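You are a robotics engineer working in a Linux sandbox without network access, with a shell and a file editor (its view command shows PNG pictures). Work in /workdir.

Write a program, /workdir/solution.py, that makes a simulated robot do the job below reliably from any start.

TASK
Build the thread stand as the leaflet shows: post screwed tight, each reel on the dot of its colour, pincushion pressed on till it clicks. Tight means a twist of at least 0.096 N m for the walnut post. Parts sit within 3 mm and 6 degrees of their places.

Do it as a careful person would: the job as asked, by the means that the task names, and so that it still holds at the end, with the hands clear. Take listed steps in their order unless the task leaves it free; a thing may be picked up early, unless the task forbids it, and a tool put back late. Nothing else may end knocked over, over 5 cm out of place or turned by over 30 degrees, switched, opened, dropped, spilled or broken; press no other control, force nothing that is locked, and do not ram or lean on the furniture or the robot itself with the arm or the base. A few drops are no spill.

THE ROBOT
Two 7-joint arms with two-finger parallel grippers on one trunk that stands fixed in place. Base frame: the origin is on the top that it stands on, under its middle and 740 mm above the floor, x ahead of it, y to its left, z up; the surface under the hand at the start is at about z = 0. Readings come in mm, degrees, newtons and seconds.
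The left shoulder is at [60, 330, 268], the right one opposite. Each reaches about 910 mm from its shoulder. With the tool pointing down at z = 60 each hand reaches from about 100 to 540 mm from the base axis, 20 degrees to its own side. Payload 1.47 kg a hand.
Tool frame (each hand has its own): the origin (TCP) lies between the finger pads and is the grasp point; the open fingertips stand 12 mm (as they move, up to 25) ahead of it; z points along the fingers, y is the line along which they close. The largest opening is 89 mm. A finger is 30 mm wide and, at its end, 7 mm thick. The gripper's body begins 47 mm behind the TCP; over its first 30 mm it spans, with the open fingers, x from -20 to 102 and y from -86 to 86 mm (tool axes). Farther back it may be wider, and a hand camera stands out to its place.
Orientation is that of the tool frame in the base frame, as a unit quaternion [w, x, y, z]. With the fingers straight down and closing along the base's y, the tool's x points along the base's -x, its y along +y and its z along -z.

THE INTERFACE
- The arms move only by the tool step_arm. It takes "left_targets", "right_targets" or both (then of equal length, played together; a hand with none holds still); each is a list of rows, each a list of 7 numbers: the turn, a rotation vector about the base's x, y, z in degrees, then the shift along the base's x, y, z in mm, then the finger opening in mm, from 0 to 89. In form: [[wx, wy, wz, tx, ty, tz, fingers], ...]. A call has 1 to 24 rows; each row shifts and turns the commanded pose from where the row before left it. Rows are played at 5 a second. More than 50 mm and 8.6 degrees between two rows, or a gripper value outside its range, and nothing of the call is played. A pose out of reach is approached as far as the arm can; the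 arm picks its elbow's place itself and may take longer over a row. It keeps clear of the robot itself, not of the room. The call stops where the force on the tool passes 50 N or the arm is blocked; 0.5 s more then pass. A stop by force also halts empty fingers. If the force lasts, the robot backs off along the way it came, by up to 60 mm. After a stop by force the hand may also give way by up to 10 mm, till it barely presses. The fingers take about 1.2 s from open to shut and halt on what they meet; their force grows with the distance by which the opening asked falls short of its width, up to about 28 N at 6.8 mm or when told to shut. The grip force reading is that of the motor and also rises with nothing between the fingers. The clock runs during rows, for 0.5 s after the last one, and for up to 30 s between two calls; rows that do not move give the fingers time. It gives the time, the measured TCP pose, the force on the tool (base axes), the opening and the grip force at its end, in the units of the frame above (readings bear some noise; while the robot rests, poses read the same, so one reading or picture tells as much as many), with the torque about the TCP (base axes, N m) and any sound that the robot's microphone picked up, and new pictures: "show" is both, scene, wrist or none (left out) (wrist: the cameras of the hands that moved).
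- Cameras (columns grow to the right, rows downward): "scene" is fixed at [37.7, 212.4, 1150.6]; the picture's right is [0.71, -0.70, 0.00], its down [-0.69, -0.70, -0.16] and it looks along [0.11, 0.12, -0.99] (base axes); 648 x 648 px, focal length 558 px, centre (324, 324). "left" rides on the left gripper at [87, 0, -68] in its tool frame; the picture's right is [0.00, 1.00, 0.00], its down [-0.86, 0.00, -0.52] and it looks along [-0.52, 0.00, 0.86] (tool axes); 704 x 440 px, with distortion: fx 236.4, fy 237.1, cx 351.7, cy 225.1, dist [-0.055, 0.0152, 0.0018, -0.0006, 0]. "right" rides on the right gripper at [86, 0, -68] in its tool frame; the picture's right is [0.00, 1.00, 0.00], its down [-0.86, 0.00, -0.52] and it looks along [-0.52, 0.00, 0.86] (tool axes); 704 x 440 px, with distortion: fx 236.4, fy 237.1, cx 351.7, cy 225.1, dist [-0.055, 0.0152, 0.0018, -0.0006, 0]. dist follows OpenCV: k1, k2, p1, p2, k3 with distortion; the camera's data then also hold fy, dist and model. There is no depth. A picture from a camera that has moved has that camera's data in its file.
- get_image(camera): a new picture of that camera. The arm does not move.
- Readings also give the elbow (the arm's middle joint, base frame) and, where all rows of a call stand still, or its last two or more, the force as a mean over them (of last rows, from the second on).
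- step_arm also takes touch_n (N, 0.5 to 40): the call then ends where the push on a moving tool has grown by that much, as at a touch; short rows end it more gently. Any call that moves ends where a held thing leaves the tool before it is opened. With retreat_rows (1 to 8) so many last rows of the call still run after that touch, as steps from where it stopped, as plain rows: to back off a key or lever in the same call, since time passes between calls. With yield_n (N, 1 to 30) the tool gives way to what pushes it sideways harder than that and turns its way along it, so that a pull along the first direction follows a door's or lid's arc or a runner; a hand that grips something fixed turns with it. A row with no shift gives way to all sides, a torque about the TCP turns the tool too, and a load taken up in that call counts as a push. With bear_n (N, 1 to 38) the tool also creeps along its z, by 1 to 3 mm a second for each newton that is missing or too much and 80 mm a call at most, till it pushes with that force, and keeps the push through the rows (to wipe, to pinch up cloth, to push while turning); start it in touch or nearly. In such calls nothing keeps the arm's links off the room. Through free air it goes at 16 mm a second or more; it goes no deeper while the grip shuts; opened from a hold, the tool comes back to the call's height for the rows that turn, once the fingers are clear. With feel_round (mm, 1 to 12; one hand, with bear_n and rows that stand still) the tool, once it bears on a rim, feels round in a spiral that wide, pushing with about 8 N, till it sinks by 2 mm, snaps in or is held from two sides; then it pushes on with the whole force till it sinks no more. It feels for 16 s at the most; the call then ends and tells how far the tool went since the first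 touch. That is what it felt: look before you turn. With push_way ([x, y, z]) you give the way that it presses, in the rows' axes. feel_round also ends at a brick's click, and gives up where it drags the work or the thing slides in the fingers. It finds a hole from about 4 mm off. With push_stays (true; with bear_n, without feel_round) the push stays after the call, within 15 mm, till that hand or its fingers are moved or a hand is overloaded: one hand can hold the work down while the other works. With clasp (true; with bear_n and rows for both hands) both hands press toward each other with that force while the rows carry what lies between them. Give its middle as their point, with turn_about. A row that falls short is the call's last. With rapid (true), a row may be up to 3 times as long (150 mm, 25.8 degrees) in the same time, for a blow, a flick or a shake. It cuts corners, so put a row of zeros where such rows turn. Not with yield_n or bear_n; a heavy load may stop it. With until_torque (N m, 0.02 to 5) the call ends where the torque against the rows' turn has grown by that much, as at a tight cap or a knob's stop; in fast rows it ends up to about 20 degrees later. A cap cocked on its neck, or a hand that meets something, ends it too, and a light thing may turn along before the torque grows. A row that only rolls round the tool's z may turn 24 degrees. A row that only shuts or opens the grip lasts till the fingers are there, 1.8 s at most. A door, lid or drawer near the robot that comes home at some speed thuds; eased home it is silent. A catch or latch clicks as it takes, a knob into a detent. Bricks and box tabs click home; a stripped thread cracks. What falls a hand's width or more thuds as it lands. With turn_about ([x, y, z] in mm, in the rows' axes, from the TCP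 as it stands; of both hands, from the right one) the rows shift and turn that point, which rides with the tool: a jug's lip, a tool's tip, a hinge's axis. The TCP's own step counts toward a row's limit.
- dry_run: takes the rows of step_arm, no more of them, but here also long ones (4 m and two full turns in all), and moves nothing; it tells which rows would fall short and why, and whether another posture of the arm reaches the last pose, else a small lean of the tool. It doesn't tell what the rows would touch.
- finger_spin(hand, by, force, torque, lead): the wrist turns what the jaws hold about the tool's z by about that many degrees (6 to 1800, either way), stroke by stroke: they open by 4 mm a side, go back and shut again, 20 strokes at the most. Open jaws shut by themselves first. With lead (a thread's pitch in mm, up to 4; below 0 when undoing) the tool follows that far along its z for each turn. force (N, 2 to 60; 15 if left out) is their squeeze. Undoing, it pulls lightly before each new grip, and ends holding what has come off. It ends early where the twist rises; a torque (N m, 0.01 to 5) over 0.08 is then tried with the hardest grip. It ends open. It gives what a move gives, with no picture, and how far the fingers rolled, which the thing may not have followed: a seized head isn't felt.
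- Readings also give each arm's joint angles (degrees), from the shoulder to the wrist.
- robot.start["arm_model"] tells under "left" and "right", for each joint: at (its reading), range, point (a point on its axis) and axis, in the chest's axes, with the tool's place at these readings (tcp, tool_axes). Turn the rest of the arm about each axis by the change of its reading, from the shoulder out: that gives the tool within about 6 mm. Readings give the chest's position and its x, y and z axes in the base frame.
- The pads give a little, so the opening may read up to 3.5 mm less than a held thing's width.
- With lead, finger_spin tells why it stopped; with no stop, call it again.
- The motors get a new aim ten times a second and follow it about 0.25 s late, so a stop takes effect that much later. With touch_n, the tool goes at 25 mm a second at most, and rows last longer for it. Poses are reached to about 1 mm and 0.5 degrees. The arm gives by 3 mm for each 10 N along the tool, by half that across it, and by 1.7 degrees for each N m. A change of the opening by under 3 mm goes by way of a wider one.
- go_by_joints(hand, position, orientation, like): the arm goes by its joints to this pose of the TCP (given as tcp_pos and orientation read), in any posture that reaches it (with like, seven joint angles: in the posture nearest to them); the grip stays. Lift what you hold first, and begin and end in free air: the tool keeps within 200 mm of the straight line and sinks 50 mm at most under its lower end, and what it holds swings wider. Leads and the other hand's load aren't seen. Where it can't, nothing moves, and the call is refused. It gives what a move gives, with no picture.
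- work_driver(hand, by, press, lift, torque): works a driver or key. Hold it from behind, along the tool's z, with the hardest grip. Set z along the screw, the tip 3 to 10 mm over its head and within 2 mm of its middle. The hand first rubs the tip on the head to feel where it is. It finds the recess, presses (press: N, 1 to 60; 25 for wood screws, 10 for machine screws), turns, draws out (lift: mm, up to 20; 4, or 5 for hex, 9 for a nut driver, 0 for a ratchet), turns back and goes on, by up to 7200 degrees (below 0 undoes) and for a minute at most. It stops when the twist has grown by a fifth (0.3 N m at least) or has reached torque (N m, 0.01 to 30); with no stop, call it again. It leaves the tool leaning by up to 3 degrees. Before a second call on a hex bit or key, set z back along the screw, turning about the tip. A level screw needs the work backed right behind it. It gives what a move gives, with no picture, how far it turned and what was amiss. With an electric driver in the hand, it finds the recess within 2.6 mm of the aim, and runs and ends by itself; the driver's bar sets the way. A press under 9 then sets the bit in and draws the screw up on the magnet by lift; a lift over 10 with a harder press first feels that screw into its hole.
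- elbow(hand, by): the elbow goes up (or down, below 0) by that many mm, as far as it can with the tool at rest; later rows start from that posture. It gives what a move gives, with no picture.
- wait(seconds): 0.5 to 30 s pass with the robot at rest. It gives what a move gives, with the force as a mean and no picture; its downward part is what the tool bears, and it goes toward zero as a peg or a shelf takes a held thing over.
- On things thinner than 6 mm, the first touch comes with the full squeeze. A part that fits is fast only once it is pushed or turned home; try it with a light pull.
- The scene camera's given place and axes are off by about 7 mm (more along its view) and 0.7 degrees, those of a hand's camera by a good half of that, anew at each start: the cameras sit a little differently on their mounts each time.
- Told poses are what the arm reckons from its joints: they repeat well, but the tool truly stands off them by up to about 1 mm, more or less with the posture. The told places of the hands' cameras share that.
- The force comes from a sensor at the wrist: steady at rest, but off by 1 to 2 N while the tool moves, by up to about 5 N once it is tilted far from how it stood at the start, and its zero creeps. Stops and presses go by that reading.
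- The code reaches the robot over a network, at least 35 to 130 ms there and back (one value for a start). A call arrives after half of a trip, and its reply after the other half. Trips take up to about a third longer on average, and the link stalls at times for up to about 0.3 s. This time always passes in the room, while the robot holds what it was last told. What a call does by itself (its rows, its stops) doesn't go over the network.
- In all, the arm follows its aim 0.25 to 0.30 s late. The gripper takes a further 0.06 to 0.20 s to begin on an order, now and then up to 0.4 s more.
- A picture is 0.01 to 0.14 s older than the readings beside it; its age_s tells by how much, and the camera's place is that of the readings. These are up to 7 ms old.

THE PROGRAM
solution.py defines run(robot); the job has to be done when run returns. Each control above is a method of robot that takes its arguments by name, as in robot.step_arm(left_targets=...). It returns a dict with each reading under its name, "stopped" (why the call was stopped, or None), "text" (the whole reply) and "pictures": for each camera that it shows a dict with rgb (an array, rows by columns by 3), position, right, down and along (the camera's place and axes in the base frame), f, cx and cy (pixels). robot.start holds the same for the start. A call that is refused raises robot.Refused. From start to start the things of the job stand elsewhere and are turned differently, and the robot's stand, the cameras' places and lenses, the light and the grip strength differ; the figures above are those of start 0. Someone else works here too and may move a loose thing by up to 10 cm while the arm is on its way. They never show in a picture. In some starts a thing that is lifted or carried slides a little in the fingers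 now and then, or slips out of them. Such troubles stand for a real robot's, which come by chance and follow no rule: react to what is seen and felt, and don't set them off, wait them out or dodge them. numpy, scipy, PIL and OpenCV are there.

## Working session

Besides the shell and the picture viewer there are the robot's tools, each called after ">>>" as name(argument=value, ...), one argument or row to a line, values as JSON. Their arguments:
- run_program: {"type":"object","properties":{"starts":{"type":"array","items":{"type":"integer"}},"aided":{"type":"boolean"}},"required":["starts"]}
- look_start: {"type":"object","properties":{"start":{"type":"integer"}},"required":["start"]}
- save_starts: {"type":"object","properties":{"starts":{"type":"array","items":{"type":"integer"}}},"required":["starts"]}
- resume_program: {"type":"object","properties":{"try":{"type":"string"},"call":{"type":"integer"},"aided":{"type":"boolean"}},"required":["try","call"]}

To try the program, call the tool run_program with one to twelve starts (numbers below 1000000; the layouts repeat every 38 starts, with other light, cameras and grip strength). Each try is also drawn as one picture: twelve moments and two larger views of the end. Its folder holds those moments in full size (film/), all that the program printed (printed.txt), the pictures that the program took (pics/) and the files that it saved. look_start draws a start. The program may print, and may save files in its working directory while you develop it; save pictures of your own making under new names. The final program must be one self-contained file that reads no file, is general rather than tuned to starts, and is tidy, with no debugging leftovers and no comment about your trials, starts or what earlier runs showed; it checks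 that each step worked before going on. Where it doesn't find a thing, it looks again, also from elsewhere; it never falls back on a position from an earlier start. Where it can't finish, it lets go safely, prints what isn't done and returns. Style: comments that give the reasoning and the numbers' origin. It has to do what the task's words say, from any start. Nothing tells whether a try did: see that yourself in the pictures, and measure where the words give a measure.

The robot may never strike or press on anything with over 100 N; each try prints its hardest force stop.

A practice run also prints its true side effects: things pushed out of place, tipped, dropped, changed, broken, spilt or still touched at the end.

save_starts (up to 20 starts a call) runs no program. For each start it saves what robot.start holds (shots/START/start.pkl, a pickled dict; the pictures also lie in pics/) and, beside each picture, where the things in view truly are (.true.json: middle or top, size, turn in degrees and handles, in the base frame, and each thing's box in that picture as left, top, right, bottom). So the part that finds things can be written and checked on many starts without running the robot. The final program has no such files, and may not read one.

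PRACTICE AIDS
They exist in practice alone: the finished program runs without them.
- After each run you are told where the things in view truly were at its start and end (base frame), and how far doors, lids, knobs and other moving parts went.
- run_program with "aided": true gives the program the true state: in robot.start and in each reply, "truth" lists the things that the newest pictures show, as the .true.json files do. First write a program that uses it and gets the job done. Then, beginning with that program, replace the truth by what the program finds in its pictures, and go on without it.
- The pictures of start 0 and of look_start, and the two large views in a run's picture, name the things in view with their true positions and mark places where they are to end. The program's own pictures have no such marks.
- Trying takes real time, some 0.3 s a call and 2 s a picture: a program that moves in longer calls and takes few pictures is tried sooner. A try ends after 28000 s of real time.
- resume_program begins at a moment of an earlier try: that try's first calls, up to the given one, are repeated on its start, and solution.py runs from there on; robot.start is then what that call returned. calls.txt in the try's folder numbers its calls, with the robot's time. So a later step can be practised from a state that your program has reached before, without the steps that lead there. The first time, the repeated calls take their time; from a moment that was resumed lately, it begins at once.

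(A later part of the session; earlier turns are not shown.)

View /tmp/a.png

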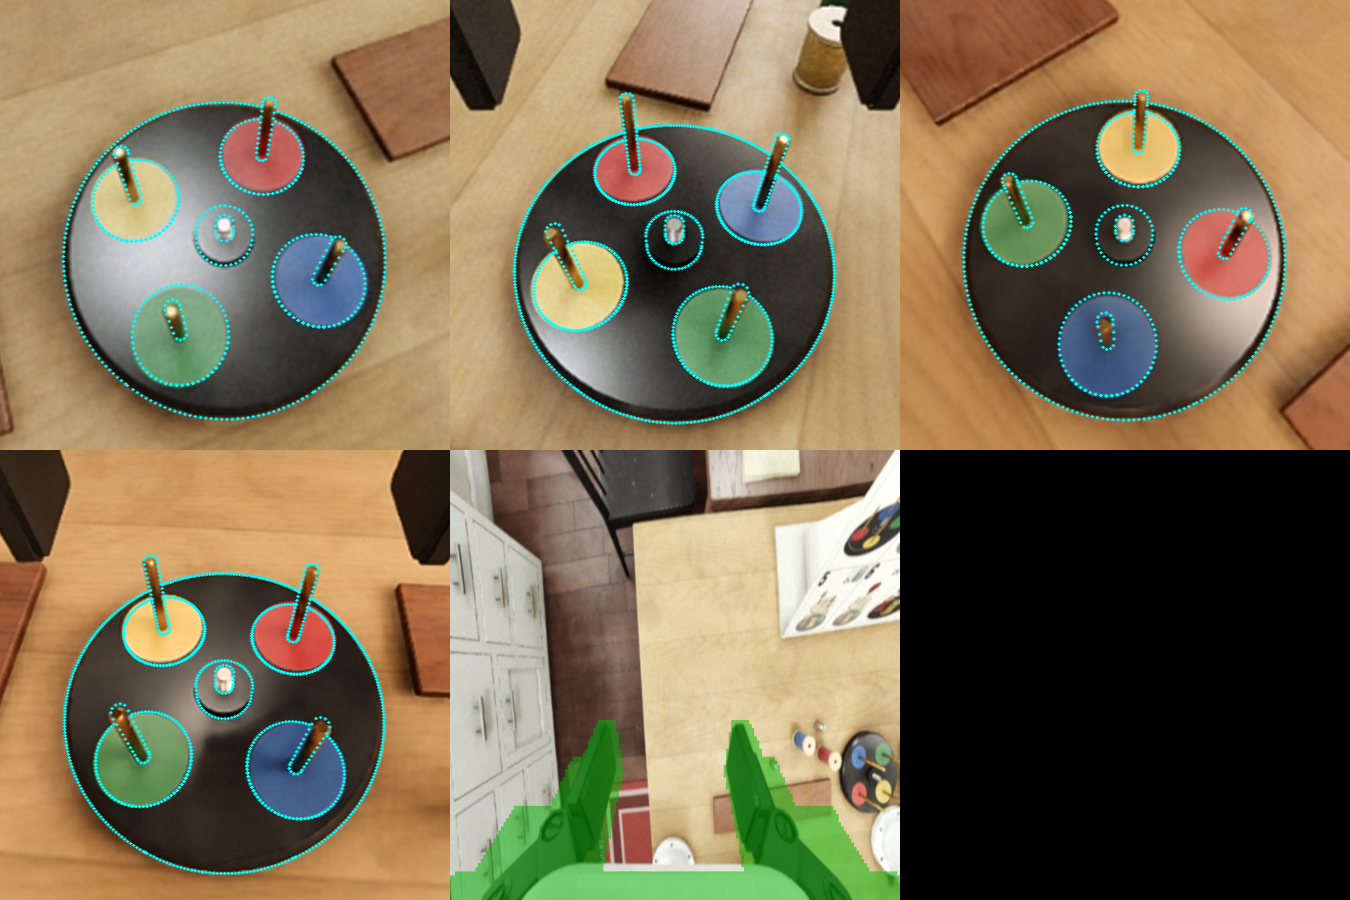

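```bash
cd /workdir && ls -la . src dev runs && wc -l src/*.py dev/*.py
```

```text
.:
total 52
drwxr-xr-x  8 agent agent  4096 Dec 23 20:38 .
drwxr-xr-x 22 root  root   4096 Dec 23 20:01 ..
drwxr-xr-x  2 agent agent  4096 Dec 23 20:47 dev
drwxr-xr-x  2 agent agent  4096 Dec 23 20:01 pics
drwxr-xr-x 10 agent agent  4096 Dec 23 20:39 runs
drwxr-xr-x 40 agent agent  4096 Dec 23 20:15 shots
-rw-r--r--  1 agent agent 13217 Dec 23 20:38 solution.py
drwxr-xr-x  2 agent agent  4096 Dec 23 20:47 src
drwxr-xr-x  3 agent agent  4096 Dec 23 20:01 start0

dev:
total 40
drwxr-xr-x 2 agent agent 4096 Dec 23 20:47 .
drwxr-xr-x 8 agent agent 4096 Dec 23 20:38 ..
-rw-r--r-- 1 agent agent 3705 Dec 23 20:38 collect.py
-rw-r--r-- 1 agent agent 1327 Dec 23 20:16 e1.py
-rw-r--r-- 1 agent agent 1251 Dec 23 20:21 e2.py
-rw-r--r-- 1 agent agent 1141 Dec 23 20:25 e3.py
-rw-r--r-- 1 agent agent 2300 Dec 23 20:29 e4.py
-rw-r--r-- 1 agent agent 1672 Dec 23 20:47 h.py
-rw-r--r-- 1 agent agent 3347 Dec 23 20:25 mini.py
-rw-r--r-- 1 agent agent  888 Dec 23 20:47 t1.py

runs:
total 40
drwxr-xr-x 10 agent agent 4096 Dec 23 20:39 .
drwxr-xr-x  8 agent agent 4096 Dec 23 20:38 ..
drwxr-xr-x  4 agent agent 4096 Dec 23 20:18 003_start0
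drwxr-xr-x  4 agent agent 4096 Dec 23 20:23 004_start0
drwxr-xr-x  4 agent agent 4096 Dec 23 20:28 005_start0
drwxr-xr-x  4 agent agent 4096 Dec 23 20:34 006_start0
drwxr-xr-x  4 agent agent 4096 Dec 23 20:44 007_start16
drwxr-xr-x  4 agent agent 4096 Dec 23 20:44 007_start28
drwxr-xr-x  4 agent agent 4096 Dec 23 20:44 007_start35
drwxr-xr-x  4 agent agent 4096 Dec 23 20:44 007_start5

src:
total 40
drwxr-xr-x 2 agent agent 4096 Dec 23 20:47 .
drwxr-xr-x 8 agent agent 4096 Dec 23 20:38 ..
-rw-r--r-- 1 agent agent 2937 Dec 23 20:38 a_base.py
-rw-r--r-- 1 agent agent 6901 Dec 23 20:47 b_shapes.py
-rw-r--r-- 1 agent agent 9520 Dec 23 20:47 c_view.py
-rw-r--r-- 1 agent agent 6575 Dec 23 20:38 d_arm.py
  107 src/a_base.py
  127 src/b_shapes.py
  172 src/c_view.py
  134 src/d_arm.py
   59 dev/collect.py
   25 dev/e1.py
   18 dev/e2.py
   22 dev/e3.py
   42 dev/e4.py
   28 dev/h.py
   57 dev/mini.py
   16 dev/t1.py
  807 total
```

```bash
cd /workdir && cat src/a_base.py src/b_shapes.py
```

```text
import itertools
from collections import namedtuple

import cv2
import numpy as np
from scipy import ndimage
from scipy.optimize import least_squares
from scipy.spatial import cKDTree
from scipy.spatial.transform import Rotation

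UP = np.array([0.0, 0.0, 1.0])


class Setback(Exception):
    """A step did not work out; the caller looks again and makes a new attempt."""


# ---------------------------------------------------------------- geometry

def unit(v):
    return v / np.maximum(np.linalg.norm(v, axis=-1, keepdims=True), 1e-9)


def wrap(angle, period=360.0):
    return (angle + period / 2) % period - period / 2


def heading(angle):
    """The level unit vector at this angle from the base's x."""
    return np.array([np.cos(np.radians(angle)), np.sin(np.radians(angle)), 0.0])


def bearing(v):
    return float(np.degrees(np.arctan2(v[1], v[0])))


def spread(a, b):
    """The level distance between two points."""
    return float(np.hypot(a[0] - b[0], a[1] - b[1]))


def angle_between(a, b):
    return float(np.degrees(np.arccos(np.clip(unit(a) @ unit(b), -1, 1))))


def turn(rotvec):
    return Rotation.from_rotvec(rotvec, degrees=True).as_matrix()


def rotvec(matrix):
    return Rotation.from_matrix(matrix).as_rotvec(degrees=True)


def tool_axes(azimuth, tilt=0.0):
    """A tool that points down with its camera towards `azimuth`, then leans about the line
    on which the fingers close: a positive tilt lifts the camera's side."""
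    x = heading(azimuth)
    return np.column_stack([x, np.cross(-UP, x), -UP]) @ turn([0, tilt, 0])


class Pose(namedtuple("Pose", "p R")):
    """Place and axes of a tool or of a part."""

    def shifted(self, by):
        return Pose(self.p + by, self.R)

    def raised(self, by):
        return Pose(self.p + by * UP, self.R)

    def turned(self, matrix, about):
        return Pose(about + matrix @ (self.p - about), matrix @ self.R)

    def outward(self, local):
        return np.asarray(local) @ self.R.T + self.p

    def inward(self, points):
        return (np.asarray(points) - self.p) @ self.R

    def carrying(self, other):
        return Pose(self.outward(other.p), self.R @ other.R)

    def inverse(self):
        return Pose(-self.R.T @ self.p, self.R.T)

    @property
    def axis(self):
        return self.R[:, 2]

    @property
    def azimuth(self):
        return bearing(self.R[:, 1]) + 90

    @property
    def tilt(self):
        return float(np.degrees(np.arctan2(self.R[2, 0], -self.R[2, 2])))


def tool_pose(p, azimuth, tilt=0.0):
    return Pose(np.array(p, float), tool_axes(azimuth, tilt))


def between(a, b, step=45.0):
    """Poses on the straight way from a (left out) to b, within the limits of a row."""
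    swing = rotvec(b.R @ a.R.T)
    n = int(np.ceil(max(1, np.linalg.norm(b.p - a.p) / step, np.linalg.norm(swing) / 8)))
    return [Pose(a.p + (b.p - a.p) * k / n, turn(swing * k / n) @ a.R) for k in range(1, n + 1)]


# ---------------------------------------------------------------- the parts and the hand

class Lathe:
    """A turned solid. Its profile runs from the bottom up as (radius, height) pairs; a third
    entry marks a ring where the surface or its colour breaks, so that it always shows."""

    def __init__(self, profile, at=(0.0, 0.0)):
        self.r, self.z = np.array([q[:2] for q in profile], float).T
        self.marked = [len(q) > 2 for q in profile]
        self.at = np.array([*at, 0.0])

    def holds(self, points, inset):
        p = points - self.at
        limit = np.interp(p[..., 2], self.z, self.r) - inset
        return ((p[..., 2] > self.z[0] + inset) & (p[..., 2] < self.z[-1] - inset)
                & (np.hypot(p[..., 0], p[..., 1]) < limit))

    def outline(self, eye, spacing):
        """Points and directions of the rings and flanks that show as edges from `eye`."""
        eye = eye - self.at
        reach, toward = np.hypot(eye[0], eye[1]), np.arctan2(eye[1], eye[0])
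        r, z = np.r_[0, self.r, 0], np.r_[self.z[0], self.z, self.z[-1]]
        dr, dz = np.diff(r), np.diff(z)
        points, ways = [], []
        for k in range(1, len(r) - 1):
            count = max(10, int(2 * np.pi * r[k] / spacing))
            phi = (np.arange(count) + 0.5) * 2 * np.pi / count
            below, above = [(reach * np.cos(phi) - r[k]) * dz[j] > (eye[2] - z[k]) * dr[j] for j in (k - 1, k)]
            phi = toward + phi[(below | above) if self.marked[k - 1] else (below ^ above)]
            points.append(np.c_[r[k] * np.cos(phi), r[k] * np.sin(phi), 0 * phi + z[k]])
            ways.append(np.c_[-np.sin(phi), np.cos(phi), 0 * phi])
            if dz[k] < 1.5:
                continue
            graze = (r[k] + dr[k] / dz[k] * (eye[2] - z[k])) / max(reach, 1e-6)
            if abs(graze) < 0.97:
                count = max(1, int(dz[k] * np.hypot(reach, 1) / np.linalg.norm(eye) / spacing + 0.5))
                share = (np.arange(count)[:, None] + 0.5) / count
                for phi in toward + np.arccos(graze) * np.array([-1, 1]):
                    out = np.array([np.cos(phi), np.sin(phi), 0])
                    points.append(r[k] * out + z[k] * UP + share * (dr[k] * out + dz[k] * UP))
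                    ways.append(np.tile(unit(dr[k] * out + dz[k] * UP), (count, 1)))
        return np.vstack(points) + self.at, np.vstack(ways)

    def skin(self):
        """Points all over the surface, about 5 mm apart."""
        heights = np.unique(np.r_[self.z, np.arange(self.z[0], self.z[-1], 5)])
        rings = [(np.interp(z, self.z, self.r), z) for z in heights]
        rings += [(r, self.z[-1]) for r in np.arange(0.1, self.r[-1], 6)]
        return self.at + np.array([r * heading(a) + z * UP for r, z in rings
                                   for a in np.linspace(0, 360, int(r * 1.3) + 3)[1:]])


class Bore:
    """The mouth of a hole in a flat face; `facing` is +1 on a top and -1 on an underside."""

    def __init__(self, radius, z, facing):
        self.radius, self.z, self.facing = radius, z, facing

    def outline(self, eye, spacing):
        count = max(14, int(2 * np.pi * self.radius / spacing)) if (eye[2] - self.z) * self.facing > 15 else 0
        phi = np.arange(count) * 2 * np.pi / max(count, 1)
        return (np.c_[self.radius * np.cos(phi), self.radius * np.sin(phi), 0 * phi + self.z],
                np.c_[-np.sin(phi), np.cos(phi), 0 * phi])


class Shape:
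    """A part's form. Its origin is the middle of its underside, and its z is its axis."""

    def __init__(self, solids, bores=()):
        self.solids, self.bores = solids, list(bores)
        self.skin = np.vstack([solid.skin() for solid in solids])
        self.height = max(solid.z[-1] for solid in solids)
        self.radius = max(solid.r.max() for solid in solids)

    def covers(self, points, eye):
        """Which of the points this shape hides from the eye (all in the shape's frame)."""
        steps = np.cumsum(np.linspace(1.0, 3.0, 70))[:, None]
        along = points[:, None] + steps * unit(eye - points)[:, None]
        return np.any([solid.holds(along, 0.3).any(axis=1) for solid in self.solids], axis=0)

    def outline(self, eye, spacing):
        points, ways = map(np.vstack, zip(*[q.outline(eye, spacing) for q in self.solids + self.bores]))
        shown = ~self.covers(points, eye)
        return points[shown], ways[shown]


EDGE = "edge"
FOOT_TOP, PEG_CIRCLE, PEG_TOP, DOT_RADIUS = 14.0, 47.0, 66.0, 21.0
# The dots' bearings in the foot's frame, whose x runs from blue to green as in the leaflet's
# view from above. The thimbles stand on that x too.
DOTS = {"green": 45.0, "blue": 135.0, "red": 225.0, "yellow": 315.0}
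PEGS = {colour: PEG_CIRCLE * heading(angle) for colour, angle in DOTS.items()}
STUB_CIRCLE, TIER_TOP, STUB_TOP = 38.0, 7.0, 20.0

FOOT = Shape([Lathe([(76, 0), (76, 11), (73, FOOT_TOP)]), Lathe([(13, FOOT_TOP), (13, 22)]),
              Lathe([(4, 22), (4, 34)])]
             + [Lathe([(DOT_RADIUS, FOOT_TOP), (DOT_RADIUS, FOOT_TOP + 0.2, EDGE)], at[:2]) for at in PEGS.values()]
             + [Lathe([(2.8, FOOT_TOP), (2.8, PEG_TOP)], at[:2]) for at in PEGS.values()])
POST = Shape([Lathe([(12, 0), (12, 12, EDGE), (9.5, 12.1), (9, 64), (12, 72), (12, 80, EDGE), (4.5, 80.1), (4.5, 112, EDGE)])])
REEL = Shape([Lathe([(16, 0), (16, 4, EDGE), (14.5, 4.1, EDGE), (14.5, 37.9, EDGE), (16, 38, EDGE), (16, 42, EDGE)])],
             [Bore(3.8, 42, 1), Bore(3.8, 0, -1)])
TIER = Shape([Lathe([(56, 0), (56, TIER_TOP, EDGE)]), Lathe([(12, TIER_TOP, EDGE), (12, 25, EDGE)])]
             + [Lathe([(5.5, TIER_TOP, EDGE), (5.5, STUB_TOP - 2), (4, STUB_TOP)], (x, 0)) for x in (-STUB_CIRCLE, STUB_CIRCLE)],
             [Bore(5.2, 25, 1)])
THIMBLE = Shape([Lathe([(9.5, 0), (9.5, 2), (8.6, 2.5, EDGE), (7.4, 18.5), (5.6, 21.3, EDGE), (1, 22)])], [Bore(6.8, 0, -1)])
CUSHION = Shape([Lathe([(11, 0), (11, 14), (15, 15.5), (20, 20), (22.5, 26), (22.5, 32), (20, 38), (15, 42), (7, 44)])])


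def hand_boxes(opening):
    """The hand as boxes (low corner, high corner) in the tool's frame. The fingers swing on
    links of 55 mm, which takes their tips from 12 to 25 mm ahead of the TCP as they shut."""
    half = opening / 2
    tip = fingertip(opening)
    finger = [((-15, half, tip - 22), (15, half + 7.5, tip)),
              ((-15, half, tip - 48), (15, half + 14, tip - 22)),
              ((-17, half + 4, tip - 68), (17, half + 30, tip - 42)),
              ((-20, 0, -77), (20, 0.65 * half + 57, -47))]
    mirrored = [((lo[0], -hi[1], lo[2]), (hi[0], -lo[1], hi[2])) for lo, hi in finger]
    body = [((-38, -55, -150), (38, 55, -77)), ((-48, -48, -300), (48, 48, -150))]
    camera = [((70, -16, -92), (104, 16, -52)), ((30, -10, -135), (85, 10, -85))]
    return np.array(finger + mirrored + body + camera, float)


def fingertip(opening):
    return np.sqrt(55 ** 2 - (opening / 2 - 9) ** 2) - 30
```

```bash
cd /workdir && cat src/c_view.py src/d_arm.py
```

```text
# ---------------------------------------------------------------- pictures

def sample(image, pixels):
    """The image's values at these (column, row) places, interpolated; 0 outside."""
    flat = np.asarray(pixels, np.float32).reshape(-1, 2)
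    padded = np.pad(flat, ((0, -len(flat) % 1024 + 1024), (0, 0))).reshape(-1, 1024, 2)
    values = cv2.remap(image, padded, None, cv2.INTER_LINEAR).reshape(-1, *image.shape[2:])
    return values[:len(flat)].reshape(*np.shape(pixels)[:-1], *image.shape[2:])


class View:
    """A picture of a hand's camera, with all that is needed to measure in it."""

    def __init__(self, picture, arm):
        self.arm, self.tool, self.opening = arm, arm.pose, arm.width
        self.rgb = picture["rgb"]
        axes = np.column_stack([picture[name] for name in ("right", "down", "along")])
        self.given = Pose(np.array(picture["position"], float), Rotation.from_matrix(axes).as_matrix())
        self.focal = np.array([picture["f"], picture.get("fy", picture["f"])])
        self.centre = np.array([picture["cx"], picture["cy"]])
        self.dist = np.array(picture.get("dist", np.zeros(5)), float)
        self.covering = []      # (shape, pose) of the known things that may hide others
        self.kept = {}

    @property
    def camera(self):
        return self.given.carrying(self.arm.lens)

    def pixels(self, local):
        """Projects points of the camera's frame; those outside its field land far off."""
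        k1, k2, p1, p2, k3 = self.dist
        depth = np.maximum(local[..., 2], 1e-3)
        x, y = np.clip(local[..., 0] / depth, -2.5, 2.5), np.clip(local[..., 1] / depth, -2.5, 2.5)
        r2 = x * x + y * y
        radial = 1 + r2 * (k1 + r2 * (k2 + r2 * k3))
        bent = np.stack([x * radial + 2 * p1 * x * y + p2 * (r2 + 2 * x * x),
                         y * radial + 2 * p2 * x * y + p1 * (r2 + 2 * y * y)], axis=-1)
        return bent * self.focal + self.centre

    def project(self, points):
        return self.pixels(self.camera.inward(points))

    def rays(self, pixels):
        """Directions, in the base frame, of the rays through these pixels."""
        matrix = np.array([[self.focal[0], 0, self.centre[0]], [0, self.focal[1], self.centre[1]], [0, 0, 1]])
        flat = cv2.undistortPoints(np.reshape(pixels, (-1, 1, 2)).astype(float), matrix, self.dist)[:, 0]
        return unit(np.c_[flat, np.ones(len(flat))] @ self.camera.R.T)

    def behind_hand(self, points, margin):
        """Which points the hand's own fingers and body hide, taken `margin` mm fatter."""
        eye = self.tool.inward(self.camera.p)
        boxes = hand_boxes(self.opening)[:9]
        way = self.tool.inward(points)[:, None] - eye + 1e-9
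        one, other = (boxes[:, 0] - margin - eye) / way, (boxes[:, 1] + margin - eye) / way
        enters, leaves = np.minimum(one, other).max(axis=2), np.maximum(one, other).min(axis=2)
        return ((enters < leaves) & (enters > 0) & (enters < 1)).any(axis=1)

    def inside(self, pixels, border=4):
        size = np.array(self.rgb.shape[1::-1])
        return ((pixels > border) & (pixels < size - 1 - border)).all(axis=-1)

    def remember(self, key, make):
        if key not in self.kept:
            self.kept[key] = make()

    @property
    def clear(self):
        """1 where the picture shows the room and not the hand."""
        def make():
            rows, columns = np.mgrid[2:self.rgb.shape[0]:4, 2:self.rgb.shape[1]:4]
            far = self.camera.p + 400 * self.rays(np.stack([columns, rows], axis=-1))
            hidden = self.behind_hand(far, 2.5).reshape(rows.shape)
            return cv2.resize((~hidden).astype(np.uint8), self.rgb.shape[1::-1], interpolation=cv2.INTER_NEAREST)
        return self.remember("clear", make)

    def shows(self, points):
        pixels = self.project(points)
        return self.inside(pixels) & (sample(self.clear, pixels) > 0)

    @property
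    def tones(self):
        """Lightness, redness and blueness as logarithms of ratios, so that exposure and colour
        cast only add a constant; the table's own tone is taken off, which removes that."""
        def make():
            red, green, blue = np.moveaxis(np.log(self.rgb.astype(np.float32) + 12), -1, 0)
            tones = np.dstack([(red + green + blue) / 3, red - green, blue - (red + green) / 2])
            some = cv2.resize(tones, None, fx=0.125, fy=0.125, interpolation=cv2.INTER_AREA).reshape(-1, 3)
            # Under any light the table is the commonest bright thing of a yellowish hue.
            wood = some[(some[:, 2] < -0.15) & (some[:, 1] < -0.6 * some[:, 2]) & (some[:, 1] > -0.05)
                        & (some[:, 0] > np.log(70))]
            return tones - np.median(wood if len(wood) > 50 else some, axis=0)
        return self.remember("tones", make)

    def grain(self, level):
        """How the edges run, at 1 / 2**level of the size: twice the gradient's angle as a vector
        whose length goes to 1 on a clear edge of any contrast."""
        def make():
            tones = self.tones * np.float32([1, 2.5, 2])
            for _ in range(level):
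                tones = cv2.pyrDown(tones)
            gx, gy = cv2.Scharr(tones, -1, 1, 0) / 32, cv2.Scharr(tones, -1, 0, 1) / 32
            xx, yy, xy = (gx * gx).sum(-1), (gy * gy).sum(-1), (gx * gy).sum(-1)
            field = np.dstack([xx - yy, 2 * xy]) / (xx + yy + 0.05 ** 2)[..., None]
            return cv2.GaussianBlur(field, (0, 0), 0.6)
        return self.remember(("grain", level), make)

    def trace(self, shape, seen, spacing=3.0):
        """The shape's edges that show, when it has the pose `seen` in the camera's frame: their
        points in the shape's frame, their pixels and their normals. Spacing is in pixels."""
        distance = np.linalg.norm(seen.outward([0, 0, shape.height / 2]))
        points, ways = shape.outline(seen.inverse().p, spacing * distance / self.focal[0])
        local = seen.outward(points)
        pixels = self.pixels(local)
        world = self.camera.outward(local)
        shown = self.inside(pixels) & ~self.behind_hand(world, 1.0)
        for other, pose in self.covering:
            if other is not shape or np.linalg.norm(pose.p - self.camera.outward(seen.p)) > 12:
                shown &= ~other.covers(pose.inward(world), pose.inward(self.camera.p))
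        along = unit(self.pixels(seen.outward(points + 0.2 * ways)) - pixels)
        return points[shown], pixels[shown], np.c_[-along[:, 1], along[:, 0]][shown]

    def edges_near(self, pixels, normals, reach):
        """For each pixel, how far along its normal the nearest clear edge lies, and its weight."""
        image = self.remember("colours", lambda: cv2.GaussianBlur(self.rgb.astype(np.float32), (0, 0), 0.6))
        steps = np.arange(-reach - 1.5, reach + 1.6, 0.5)
        across = pixels[:, None] + steps[:, None] * normals[:, None]
        aside = np.c_[-normals[:, 1], normals[:, 0]][:, None]
        colours = sum(sample(image, across + k * aside) for k in (-1, 0, 1)) / 3
        change = (colours[:, 2:] - colours[:, :-2]) / (colours.mean(axis=(1, 2), keepdims=True) + 25)
        grey = change.mean(axis=2, keepdims=True)
        slope = np.sqrt(grey[..., 0] ** 2 + 4 * ((change - grey) ** 2).sum(axis=2))
        before, here, after = slope[:, :-2], slope[:, 1:-1], slope[:, 2:]
        offsets = steps[2:-2] + 0.25 * (after - before) / np.maximum(2 * here - before - after, 1e-6)
        merit = np.where((here >= before) & (here > after), here / (1 + (steps[2:-2] / reach) ** 2), 0)
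        best = (np.arange(len(pixels)), merit.argmax(axis=1))
        strength = np.where(merit[best] > 0, here[best], 0)
        return np.where(strength > 0, offsets[best], 0), strength ** 2 / (strength ** 2 + 0.05 ** 2)


def fit(views, shape, seen_by, spreads, reaches=(4, 2.5, 1.5, 1.5)):
    """Moves a shape until its outline lies on the edges in the views. seen_by(x, view) is its
    pose in a view's camera frame for the unknowns x, which start at 0 and are expected within
    `spreads`. Returns x and the share of the outline that found an edge within a pixel."""
    spreads = np.array(spreads, float)
    x, support = np.zeros(len(spreads)), 0.0
    for reach in reaches:
        marks = []
        for view in views:
            points, pixels, normals = view.trace(shape, seen_by(x, view))
            if len(points) >= 8:
                offsets, weights = view.edges_near(pixels, normals, reach)
                marks.append((view, points, pixels + offsets[:, None] * normals, normals, weights))
        if not marks:
            return x, 0.0

        def gaps(x):
            return np.concatenate([((view.pixels(seen_by(x, view).outward(points)) - found) * normals).sum(axis=1)
                                   for view, points, found, normals, _ in marks])

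        weights = np.concatenate([mark[4] for mark in marks])
        for _ in range(4):
            gap = gaps(x)
            slopes = np.column_stack([(gaps(x + 0.01 * one) - gap) / 0.01 for one in np.eye(len(x))])
            # Edges are good to about half a pixel, but neighbours err together: hence the low trust.
            trust = weights / (1 + (gap / (0.35 * reach)) ** 2)
            x = x - np.linalg.solve(slopes.T @ (trust[:, None] * slopes) + np.diag(spreads ** -2),
                                    slopes.T @ (trust * gap) + x / spreads ** 2)
        support = float(np.mean(weights * (np.abs(gaps(x)) < 1.0)))
    return x, support


# ---------------------------------------------------------------- the arms

# From arm_model: shoulder to elbow, elbow to wrist, and the wrist's offsets to the TCP.
UPPER_ARM, FOREARM, WRIST_ASIDE, WRIST_BEHIND = 297.7, 351.2, 76.0, 246.8
# The elbow's range keeps the wrist 134 to 649 mm from the shoulder; some is held in reserve.
WRIST_NEAREST, WRIST_FARTHEST = 142.0, 644.0
ROLL_LIMIT = 158.0      # the last joint ends at 175 degrees, and the elbow's drift takes some
WIDE_OPEN = 88.0


class Arm:
    """One arm: its readings, the pose that it was told, and its ways of moving."""

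    def __init__(self, robot, side):
        self.robot, self.side = robot, side
        model = robot.start["arm_model"][side]
        self.shoulder = np.add(robot.start["chest position"], model["point"][0])
        self.read(robot.start)
        self.told = self.pose
        self.opening = min(WIDE_OPEN, self.width)
        self.lens = Pose(np.zeros(3), np.eye(3))    # the camera's true pose in its given one
        self.load = None                            # the part in the fingers
        self.grasp = None                           # and its pose in the tool's frame

    def read(self, reply):
        w, x, y, z = reply[self.side + "_orientation"]
        self.pose = Pose(np.array(reply[self.side + "_tcp_pos"], float),
                         Rotation.from_quat([x, y, z, w]).as_matrix())
        self.width = reply[self.side + "_gripper_width"]
        self.force = np.array(reply.get(self.side + "_mean force", reply[self.side + "_ft_force"]))
        self.joints = np.array(reply[self.side + "_joint angles"])
        self.reply = reply
        self.stopped = reply["stopped"] or ""

    def radius(self, p):
        return spread(p, self.shoulder)

    def bearing(self, p):
        return bearing(p - self.shoulder)

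    def around(self, radius, angle, z):
        """The point at this distance and bearing from the arm's own axis."""
        return self.shoulder * [1, 1, 0] + radius * heading(angle) + z * UP

    def posture(self, pose):
        """Wrist, elbow and last joint's angle with the elbow up, as the arm holds it by itself."""
        flange = pose.p - WRIST_BEHIND * pose.axis
        aside = unit(np.cross(pose.axis, heading(self.bearing(flange) + 90)))
        wrist = flange - WRIST_ASIDE * aside
        span = np.linalg.norm(wrist - self.shoulder)
        line = (wrist - self.shoulder) / span
        along = (UPPER_ARM ** 2 - FOREARM ** 2 + span ** 2) / (2 * span)
        across = np.sqrt(max(UPPER_ARM ** 2 - along ** 2, 0))
        outer = np.cross(line, heading(self.bearing(flange) + 90))
        return wrist, self.shoulder + along * line + across * outer, bearing(aside @ pose.R)

    def strain(self, pose):
        """0 for an easy pose, up to 1 at the end of the arm's ranges, infinite beyond."""
        wrist, _, roll = self.posture(pose)
        span = np.linalg.norm(wrist - self.shoulder)
        strain = max(0.0, (WRIST_NEAREST + 40 - span) / 40, (span - WRIST_FARTHEST + 30) / 30,
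                     (abs(roll) - ROLL_LIMIT + 50) / 50)
        return strain if strain <= 1 else np.inf

    def arc(self, a, b):
        """Poses from a (left out) to b that swing round the arm's own axis, so that neither
        the first nor the last joint has to pass its end."""
        def polar(pose):
            angle = self.bearing(pose.p)
            return np.array([self.radius(pose.p), angle, pose.p[2],
                             wrap(pose.azimuth - angle), pose.tilt])

        def pose_at(share):
            radius, angle, z, roll, tilt = first + share * change
            askew = turn(rotvec(leans[1] @ leans[0].T) * share) @ leans[0]
            return Pose(self.around(radius, angle, z), tool_axes(angle + roll, tilt) @ askew)

        first, change = polar(a), polar(b) - polar(a)
        leans = [tool_axes(pose.azimuth, pose.tilt).T @ pose.R for pose in (a, b)]
        sweep = np.radians(change[1]) * max(self.radius(a.p), self.radius(b.p))
        swing = np.hypot(change[1] + change[3], change[4]) + np.linalg.norm(rotvec(leans[1] @ leans[0].T))
        n = int(np.ceil(max(1, np.linalg.norm([change[0], sweep, change[2]]) / 46, swing / 8.2)))
        return [pose_at(k / n) for k in range(1, n + 1)]

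    def rows(self, poses):
        return [[*map(float, rotvec(b.R @ a.R.T)), *map(float, b.p - a.p), float(self.opening)]
                for a, b in zip([self.told] + poses, poses)]

    def manages(self, poses):
        """Whether the robot itself sees no obstacle in its joints or its body on this way."""
        kept = np.unique(np.linspace(0, len(poses) - 1, 24).round().astype(int))
        rows = self.rows([poses[k] for k in kept])
        try:
            return "short" not in self.robot.dry_run(**{self.side + "_targets": rows})["text"]
        except self.robot.Refused:
            return False

    def play(self, poses, **options):
        """Runs through the poses; tells whether the last one was reached without a stop."""
        for k in range(0, len(poses), 24):
            part = poses[k:k + 24]
            self.read(self.robot.step_arm(**{self.side + "_targets": self.rows(part)}, **options))
            miss = self.pose.p - part[-1].p
            if self.stopped or np.linalg.norm(miss) > 4 or np.linalg.norm(rotvec(self.pose.R @ part[-1].R.T)) > 3:
                self.told = self.pose
                return False
            # The joints stick by some tenths of a millimetre, now this way and now that, so the
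            # readings are only blended into what the arm is taken to have been told.
            self.told = Pose(part[-1].p + 0.3 * miss,
                             turn(0.3 * rotvec(self.pose.R @ part[-1].R.T)) @ part[-1].R)
        return True

    def line(self, goal, step=45.0, **options):
        return self.play(between(self.told, goal, step), **options)

    def set_fingers(self, opening):
        self.opening = opening
        told = self.told
        self.play([told])
        if not self.stopped:
            self.told = told

    def call(self, control, **arguments):
        """A control that moves the arm by itself and leaves it told to stay where it is."""
        self.read(getattr(self.robot, control)(hand=self.side, **arguments))
        self.told = self.pose

    def tidy_elbow(self):
        """The elbow drifts sideways as the tool rolls; raising it brings the plain posture back."""
        highest = self.posture(self.pose)[1][2]
        if highest - self.reply[self.side + "_elbow"][2] > 25:
            self.call("elbow", by=300)
```

```bash
cd /workdir && cat dev/h.py dev/t1.py dev/collect.py
```

```text
import sys,pickle,glob,types,os
sys.path.insert(0,'/workdir')
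src=''.join(open(f).read() for f in sorted(glob.glob('/workdir/src/*.py')))
exec(compile(src,'src','exec'),globals())
from PIL import Image
np.set_printoptions(precision=2,suppress=True,linewidth=170)
def fake_arm(side):
    a=Arm.__new__(Arm); a.side=side; a.lens=Pose(np.zeros(3),np.eye(3)); a.shoulder=np.array([60,330 if side=='left' else -330,268.]); a.load=None; return a
def load(path):
    D=pickle.load(open(path,'rb')); arms={s:fake_arm(s) for s in('left','right')}; V=[]
    for v in D['views']:
        a=arms[v['side']]; a.pose=Pose(v['p'],v['R']); a.width=v['w']; w=View(v['pic'],a); w.tag=v['tag']; w.target=v.get('target'); V.append(w)
    return V,arms,D['things']
def crop(view,shape,pose,r=None,size=300,draw=True):
    seen=view.camera.inverse().carrying(pose); c=view.pixels(seen.outward([0,0,shape.height/2]))
    if r is None: r=1.25*max(shape.radius,shape.height/2)*236/seen.outward([0,0,shape.height/2])[2]+4
    k=size/(2*r); M=np.array([[k,0,size/2-k*c[0]],[0,k,size/2-k*c[1]]])
    im=cv2.warpAffine(view.rgb,M,(size,size),flags=cv2.INTER_CUBIC)
    if draw:
        _,px,n=view.trace(shape,seen,2.0)
        for q in px@M[:,:2].T+M[:,2]: cv2.circle(im,(int(q[0]*16),int(q[1]*16)),16,(0,255,255),-1,cv2.LINE_AA,4)
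    return im[::-1,::-1]
def sheet(tiles,n,path='/tmp/a.png'):
    h,w=tiles[0].shape[:2]; im=np.zeros((h*((len(tiles)+n-1)//n),w*n,3),np.uint8)
    for i,t in enumerate(tiles): im[(i//n)*h:(i//n+1)*h,(i%n)*w:(i%n+1)*w]=t
    Image.fromarray(im).save(path)
def truth_pose(t):
    return Pose(np.array([*t['centre'][:2],t['foot_top_z'][0]],float),turn([0,0,t['yaw']]))
from h import *
tiles=[]; L={}
for s in (16,28,35,5):
    V,arms,things=load(f'/workdir/runs/007_start{s}/data.pkl')
    F=truth_pose([t for t in things if 'foot' in t['name']][0])
    for side,a in arms.items():
        vs=[v for v in V if v.tag=='cal' and v.arm is a]
        def parts(x): return Pose(x[:3],turn(x[3:6])),Pose(F.p+x[6:9],turn([0,0,x[9]])@F.R)
        def seen(x,v):
            l,f=parts(x); return v.given.carrying(l).inverse().carrying(f)
        x,sup=fit(vs,FOOT,seen,[6,6,6,1,1,1,3,3,.05,3],(12,8,5,3,2,1.5,1.5))
        print(s,side,len(vs),x,round(sup,2)); a.lens,f=parts(x); L[s,side]=x[:6]
        if s==35: tiles+=[crop(v,FOOT,f,size=450) for v in vs[2:4]]
pickle.dump(L,open('/tmp/lens.pkl','wb'))
v=[v for v in V if v.tag=='survey'][1]; m=v.rgb.copy(); m[v.clear==0]=m[v.clear==0]//2+np.uint8([0,90,0]); tiles.append(cv2.resize(m,(450,450)))
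sheet(tiles,3)
import pickle
def run(robot):
    arms={s:Arm(robot,s) for s in('left','right')}; log=[]; T={}
    def note(r):
        for t in r.get('truth',[]): T[(t['name'],tuple(np.round(np.array(t['centre'])/8)))]=t
    note(robot.start)
    def snap(a,tag):
        r=robot.get_image(camera=a.side); note(r)
        log.append(dict(tag=tag,side=a.side,pic=r['pictures'][a.side],p=a.pose.p,R=a.pose.R,w=a.width))
    def go(a,goal,high,must=False):
        s=a.told; top=lambda q:Pose(np.r_[q.p[:2],max(high,q.p[2])],q.R)
        way=between(s,top(s))+a.arc(top(s),top(goal))+between(top(goal),goal)
        if not a.manages(way): print('  no way',a.side,goal.p.round(),round(goal.azimuth),round(goal.tilt)); return False
        ok=a.play(way); e=a.reply[a.side+'_elbow'][2]; hi=a.posture(a.pose)[1][2]
        print(a.side,ok,a.reply['t'],goal.p.round(),round(goal.azimuth),round(goal.tilt),a.joints.round(),'elbow',e,round(hi),'roll',round(a.posture(a.pose)[2]),a.stopped)
        if hi-e>25:
            a.tidy_elbow(); print('   tidy',a.reply['t'],a.joints.round(),a.reply[a.side+'_elbow'],a.stopped)
        return ok
    def park(a):
        th=125 if a.side=='left' else -90
        go(a,tool_pose(a.around(400,th,320),th),320)
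    park(arms['right'])
    for side,ths in(('left',(-60,-5,50,105)),('right',(-85,-35,10,60))):
        a=arms[side]
        for th in ths:
            if go(a,tool_pose(a.around(330,th,315),th,28),315): snap(a,'survey')
        if side=='left': park(a)
    a=arms['right']
    if go(a,tool_pose(a.around(580,15,315),15,40),315): snap(a,'survey')
    park(a)
    things=list(T.values()); foot=np.array([t for t in things if 'foot' in t['name']][0]['centre'])*[1,1,0]
    leaf=[t for t in things if 'leaflet' in t['name']][0]
    def near_leaf(q):
        L=Pose(np.array(leaf['centre'])*[1,1,0],turn([0,0,leaf['yaw']]))
        c=L.inward(q.outward([[0,0,0],[102,0,-60],[0,80,-60],[0,-80,-60],[0,0,-200]]))
        return ((abs(c[:,0])<240)&(c[:,1]>-120+0.4*c[:,2])&(c[:,1]<130)&(c[:,2]<290)).any()
    parts=[t for t in things if t['name'].split()[-1] in('reel','thimble','post','pincushion','tier')]
    own=lambda t:min(arms.values(),key=lambda a:abs(a.radius(np.array(t['centre']))-400))
    for a in arms.values():
        th=a.bearing(foot); r=max(a.radius(foot),230); first=True
        for z,rel in((220,-110),(220,0),(220,110),(130,60),(130,-60)):
            q=tool_pose(a.around(r,th,z),th+rel)
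            if go(a,q,320 if first else 0): snap(a,'cal'); first=False
        for t in sorted([t for t in parts if own(t) is a],key=lambda t:a.bearing(np.array(t['centre']))):
            c=np.array(t['centre'],float); th=a.bearing(c); top=np.r_[c[:2],t['foot_top_z'][1]]
            cands=[]
            for tilt in(0,-15,15,30,45,55):
                for rel in range(-150,151,30):
                    R=tool_axes(th+rel,tilt); q=Pose(top-R[:,2]*(50 if 'post' in t['name'] else 75)+UP*(20 if tilt>35 else 0),R)
                    if 'post' not in t['name'] and any(spread(x['centre'],p)<60 and p[2]<150 for x in parts if 'post' in x['name'] for p in q.outward([[0,0,20],[0,50,0],[0,-50,0],[90,0,-50]])): continue
                    if np.isfinite(a.strain(q)) and not near_leaf(q): cands.append((a.strain(q)+abs(tilt)/30+abs(abs(rel)-50)/200,rel,q))
            cands.sort(key=lambda c:c[0]); done=[]
            for _,rel,q in cands[:14]:
                if any(abs(rel-d)<55 for d in done): continue
                if go(a,q,200 if not done else 0):
                    snap(a,'close '+t['name']); log[-1]['target']=t; done.append(rel)
                    if len(done)==2: break
        park(a)
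    pickle.dump(dict(views=log,things=things),open('data.pkl','wb'))
```

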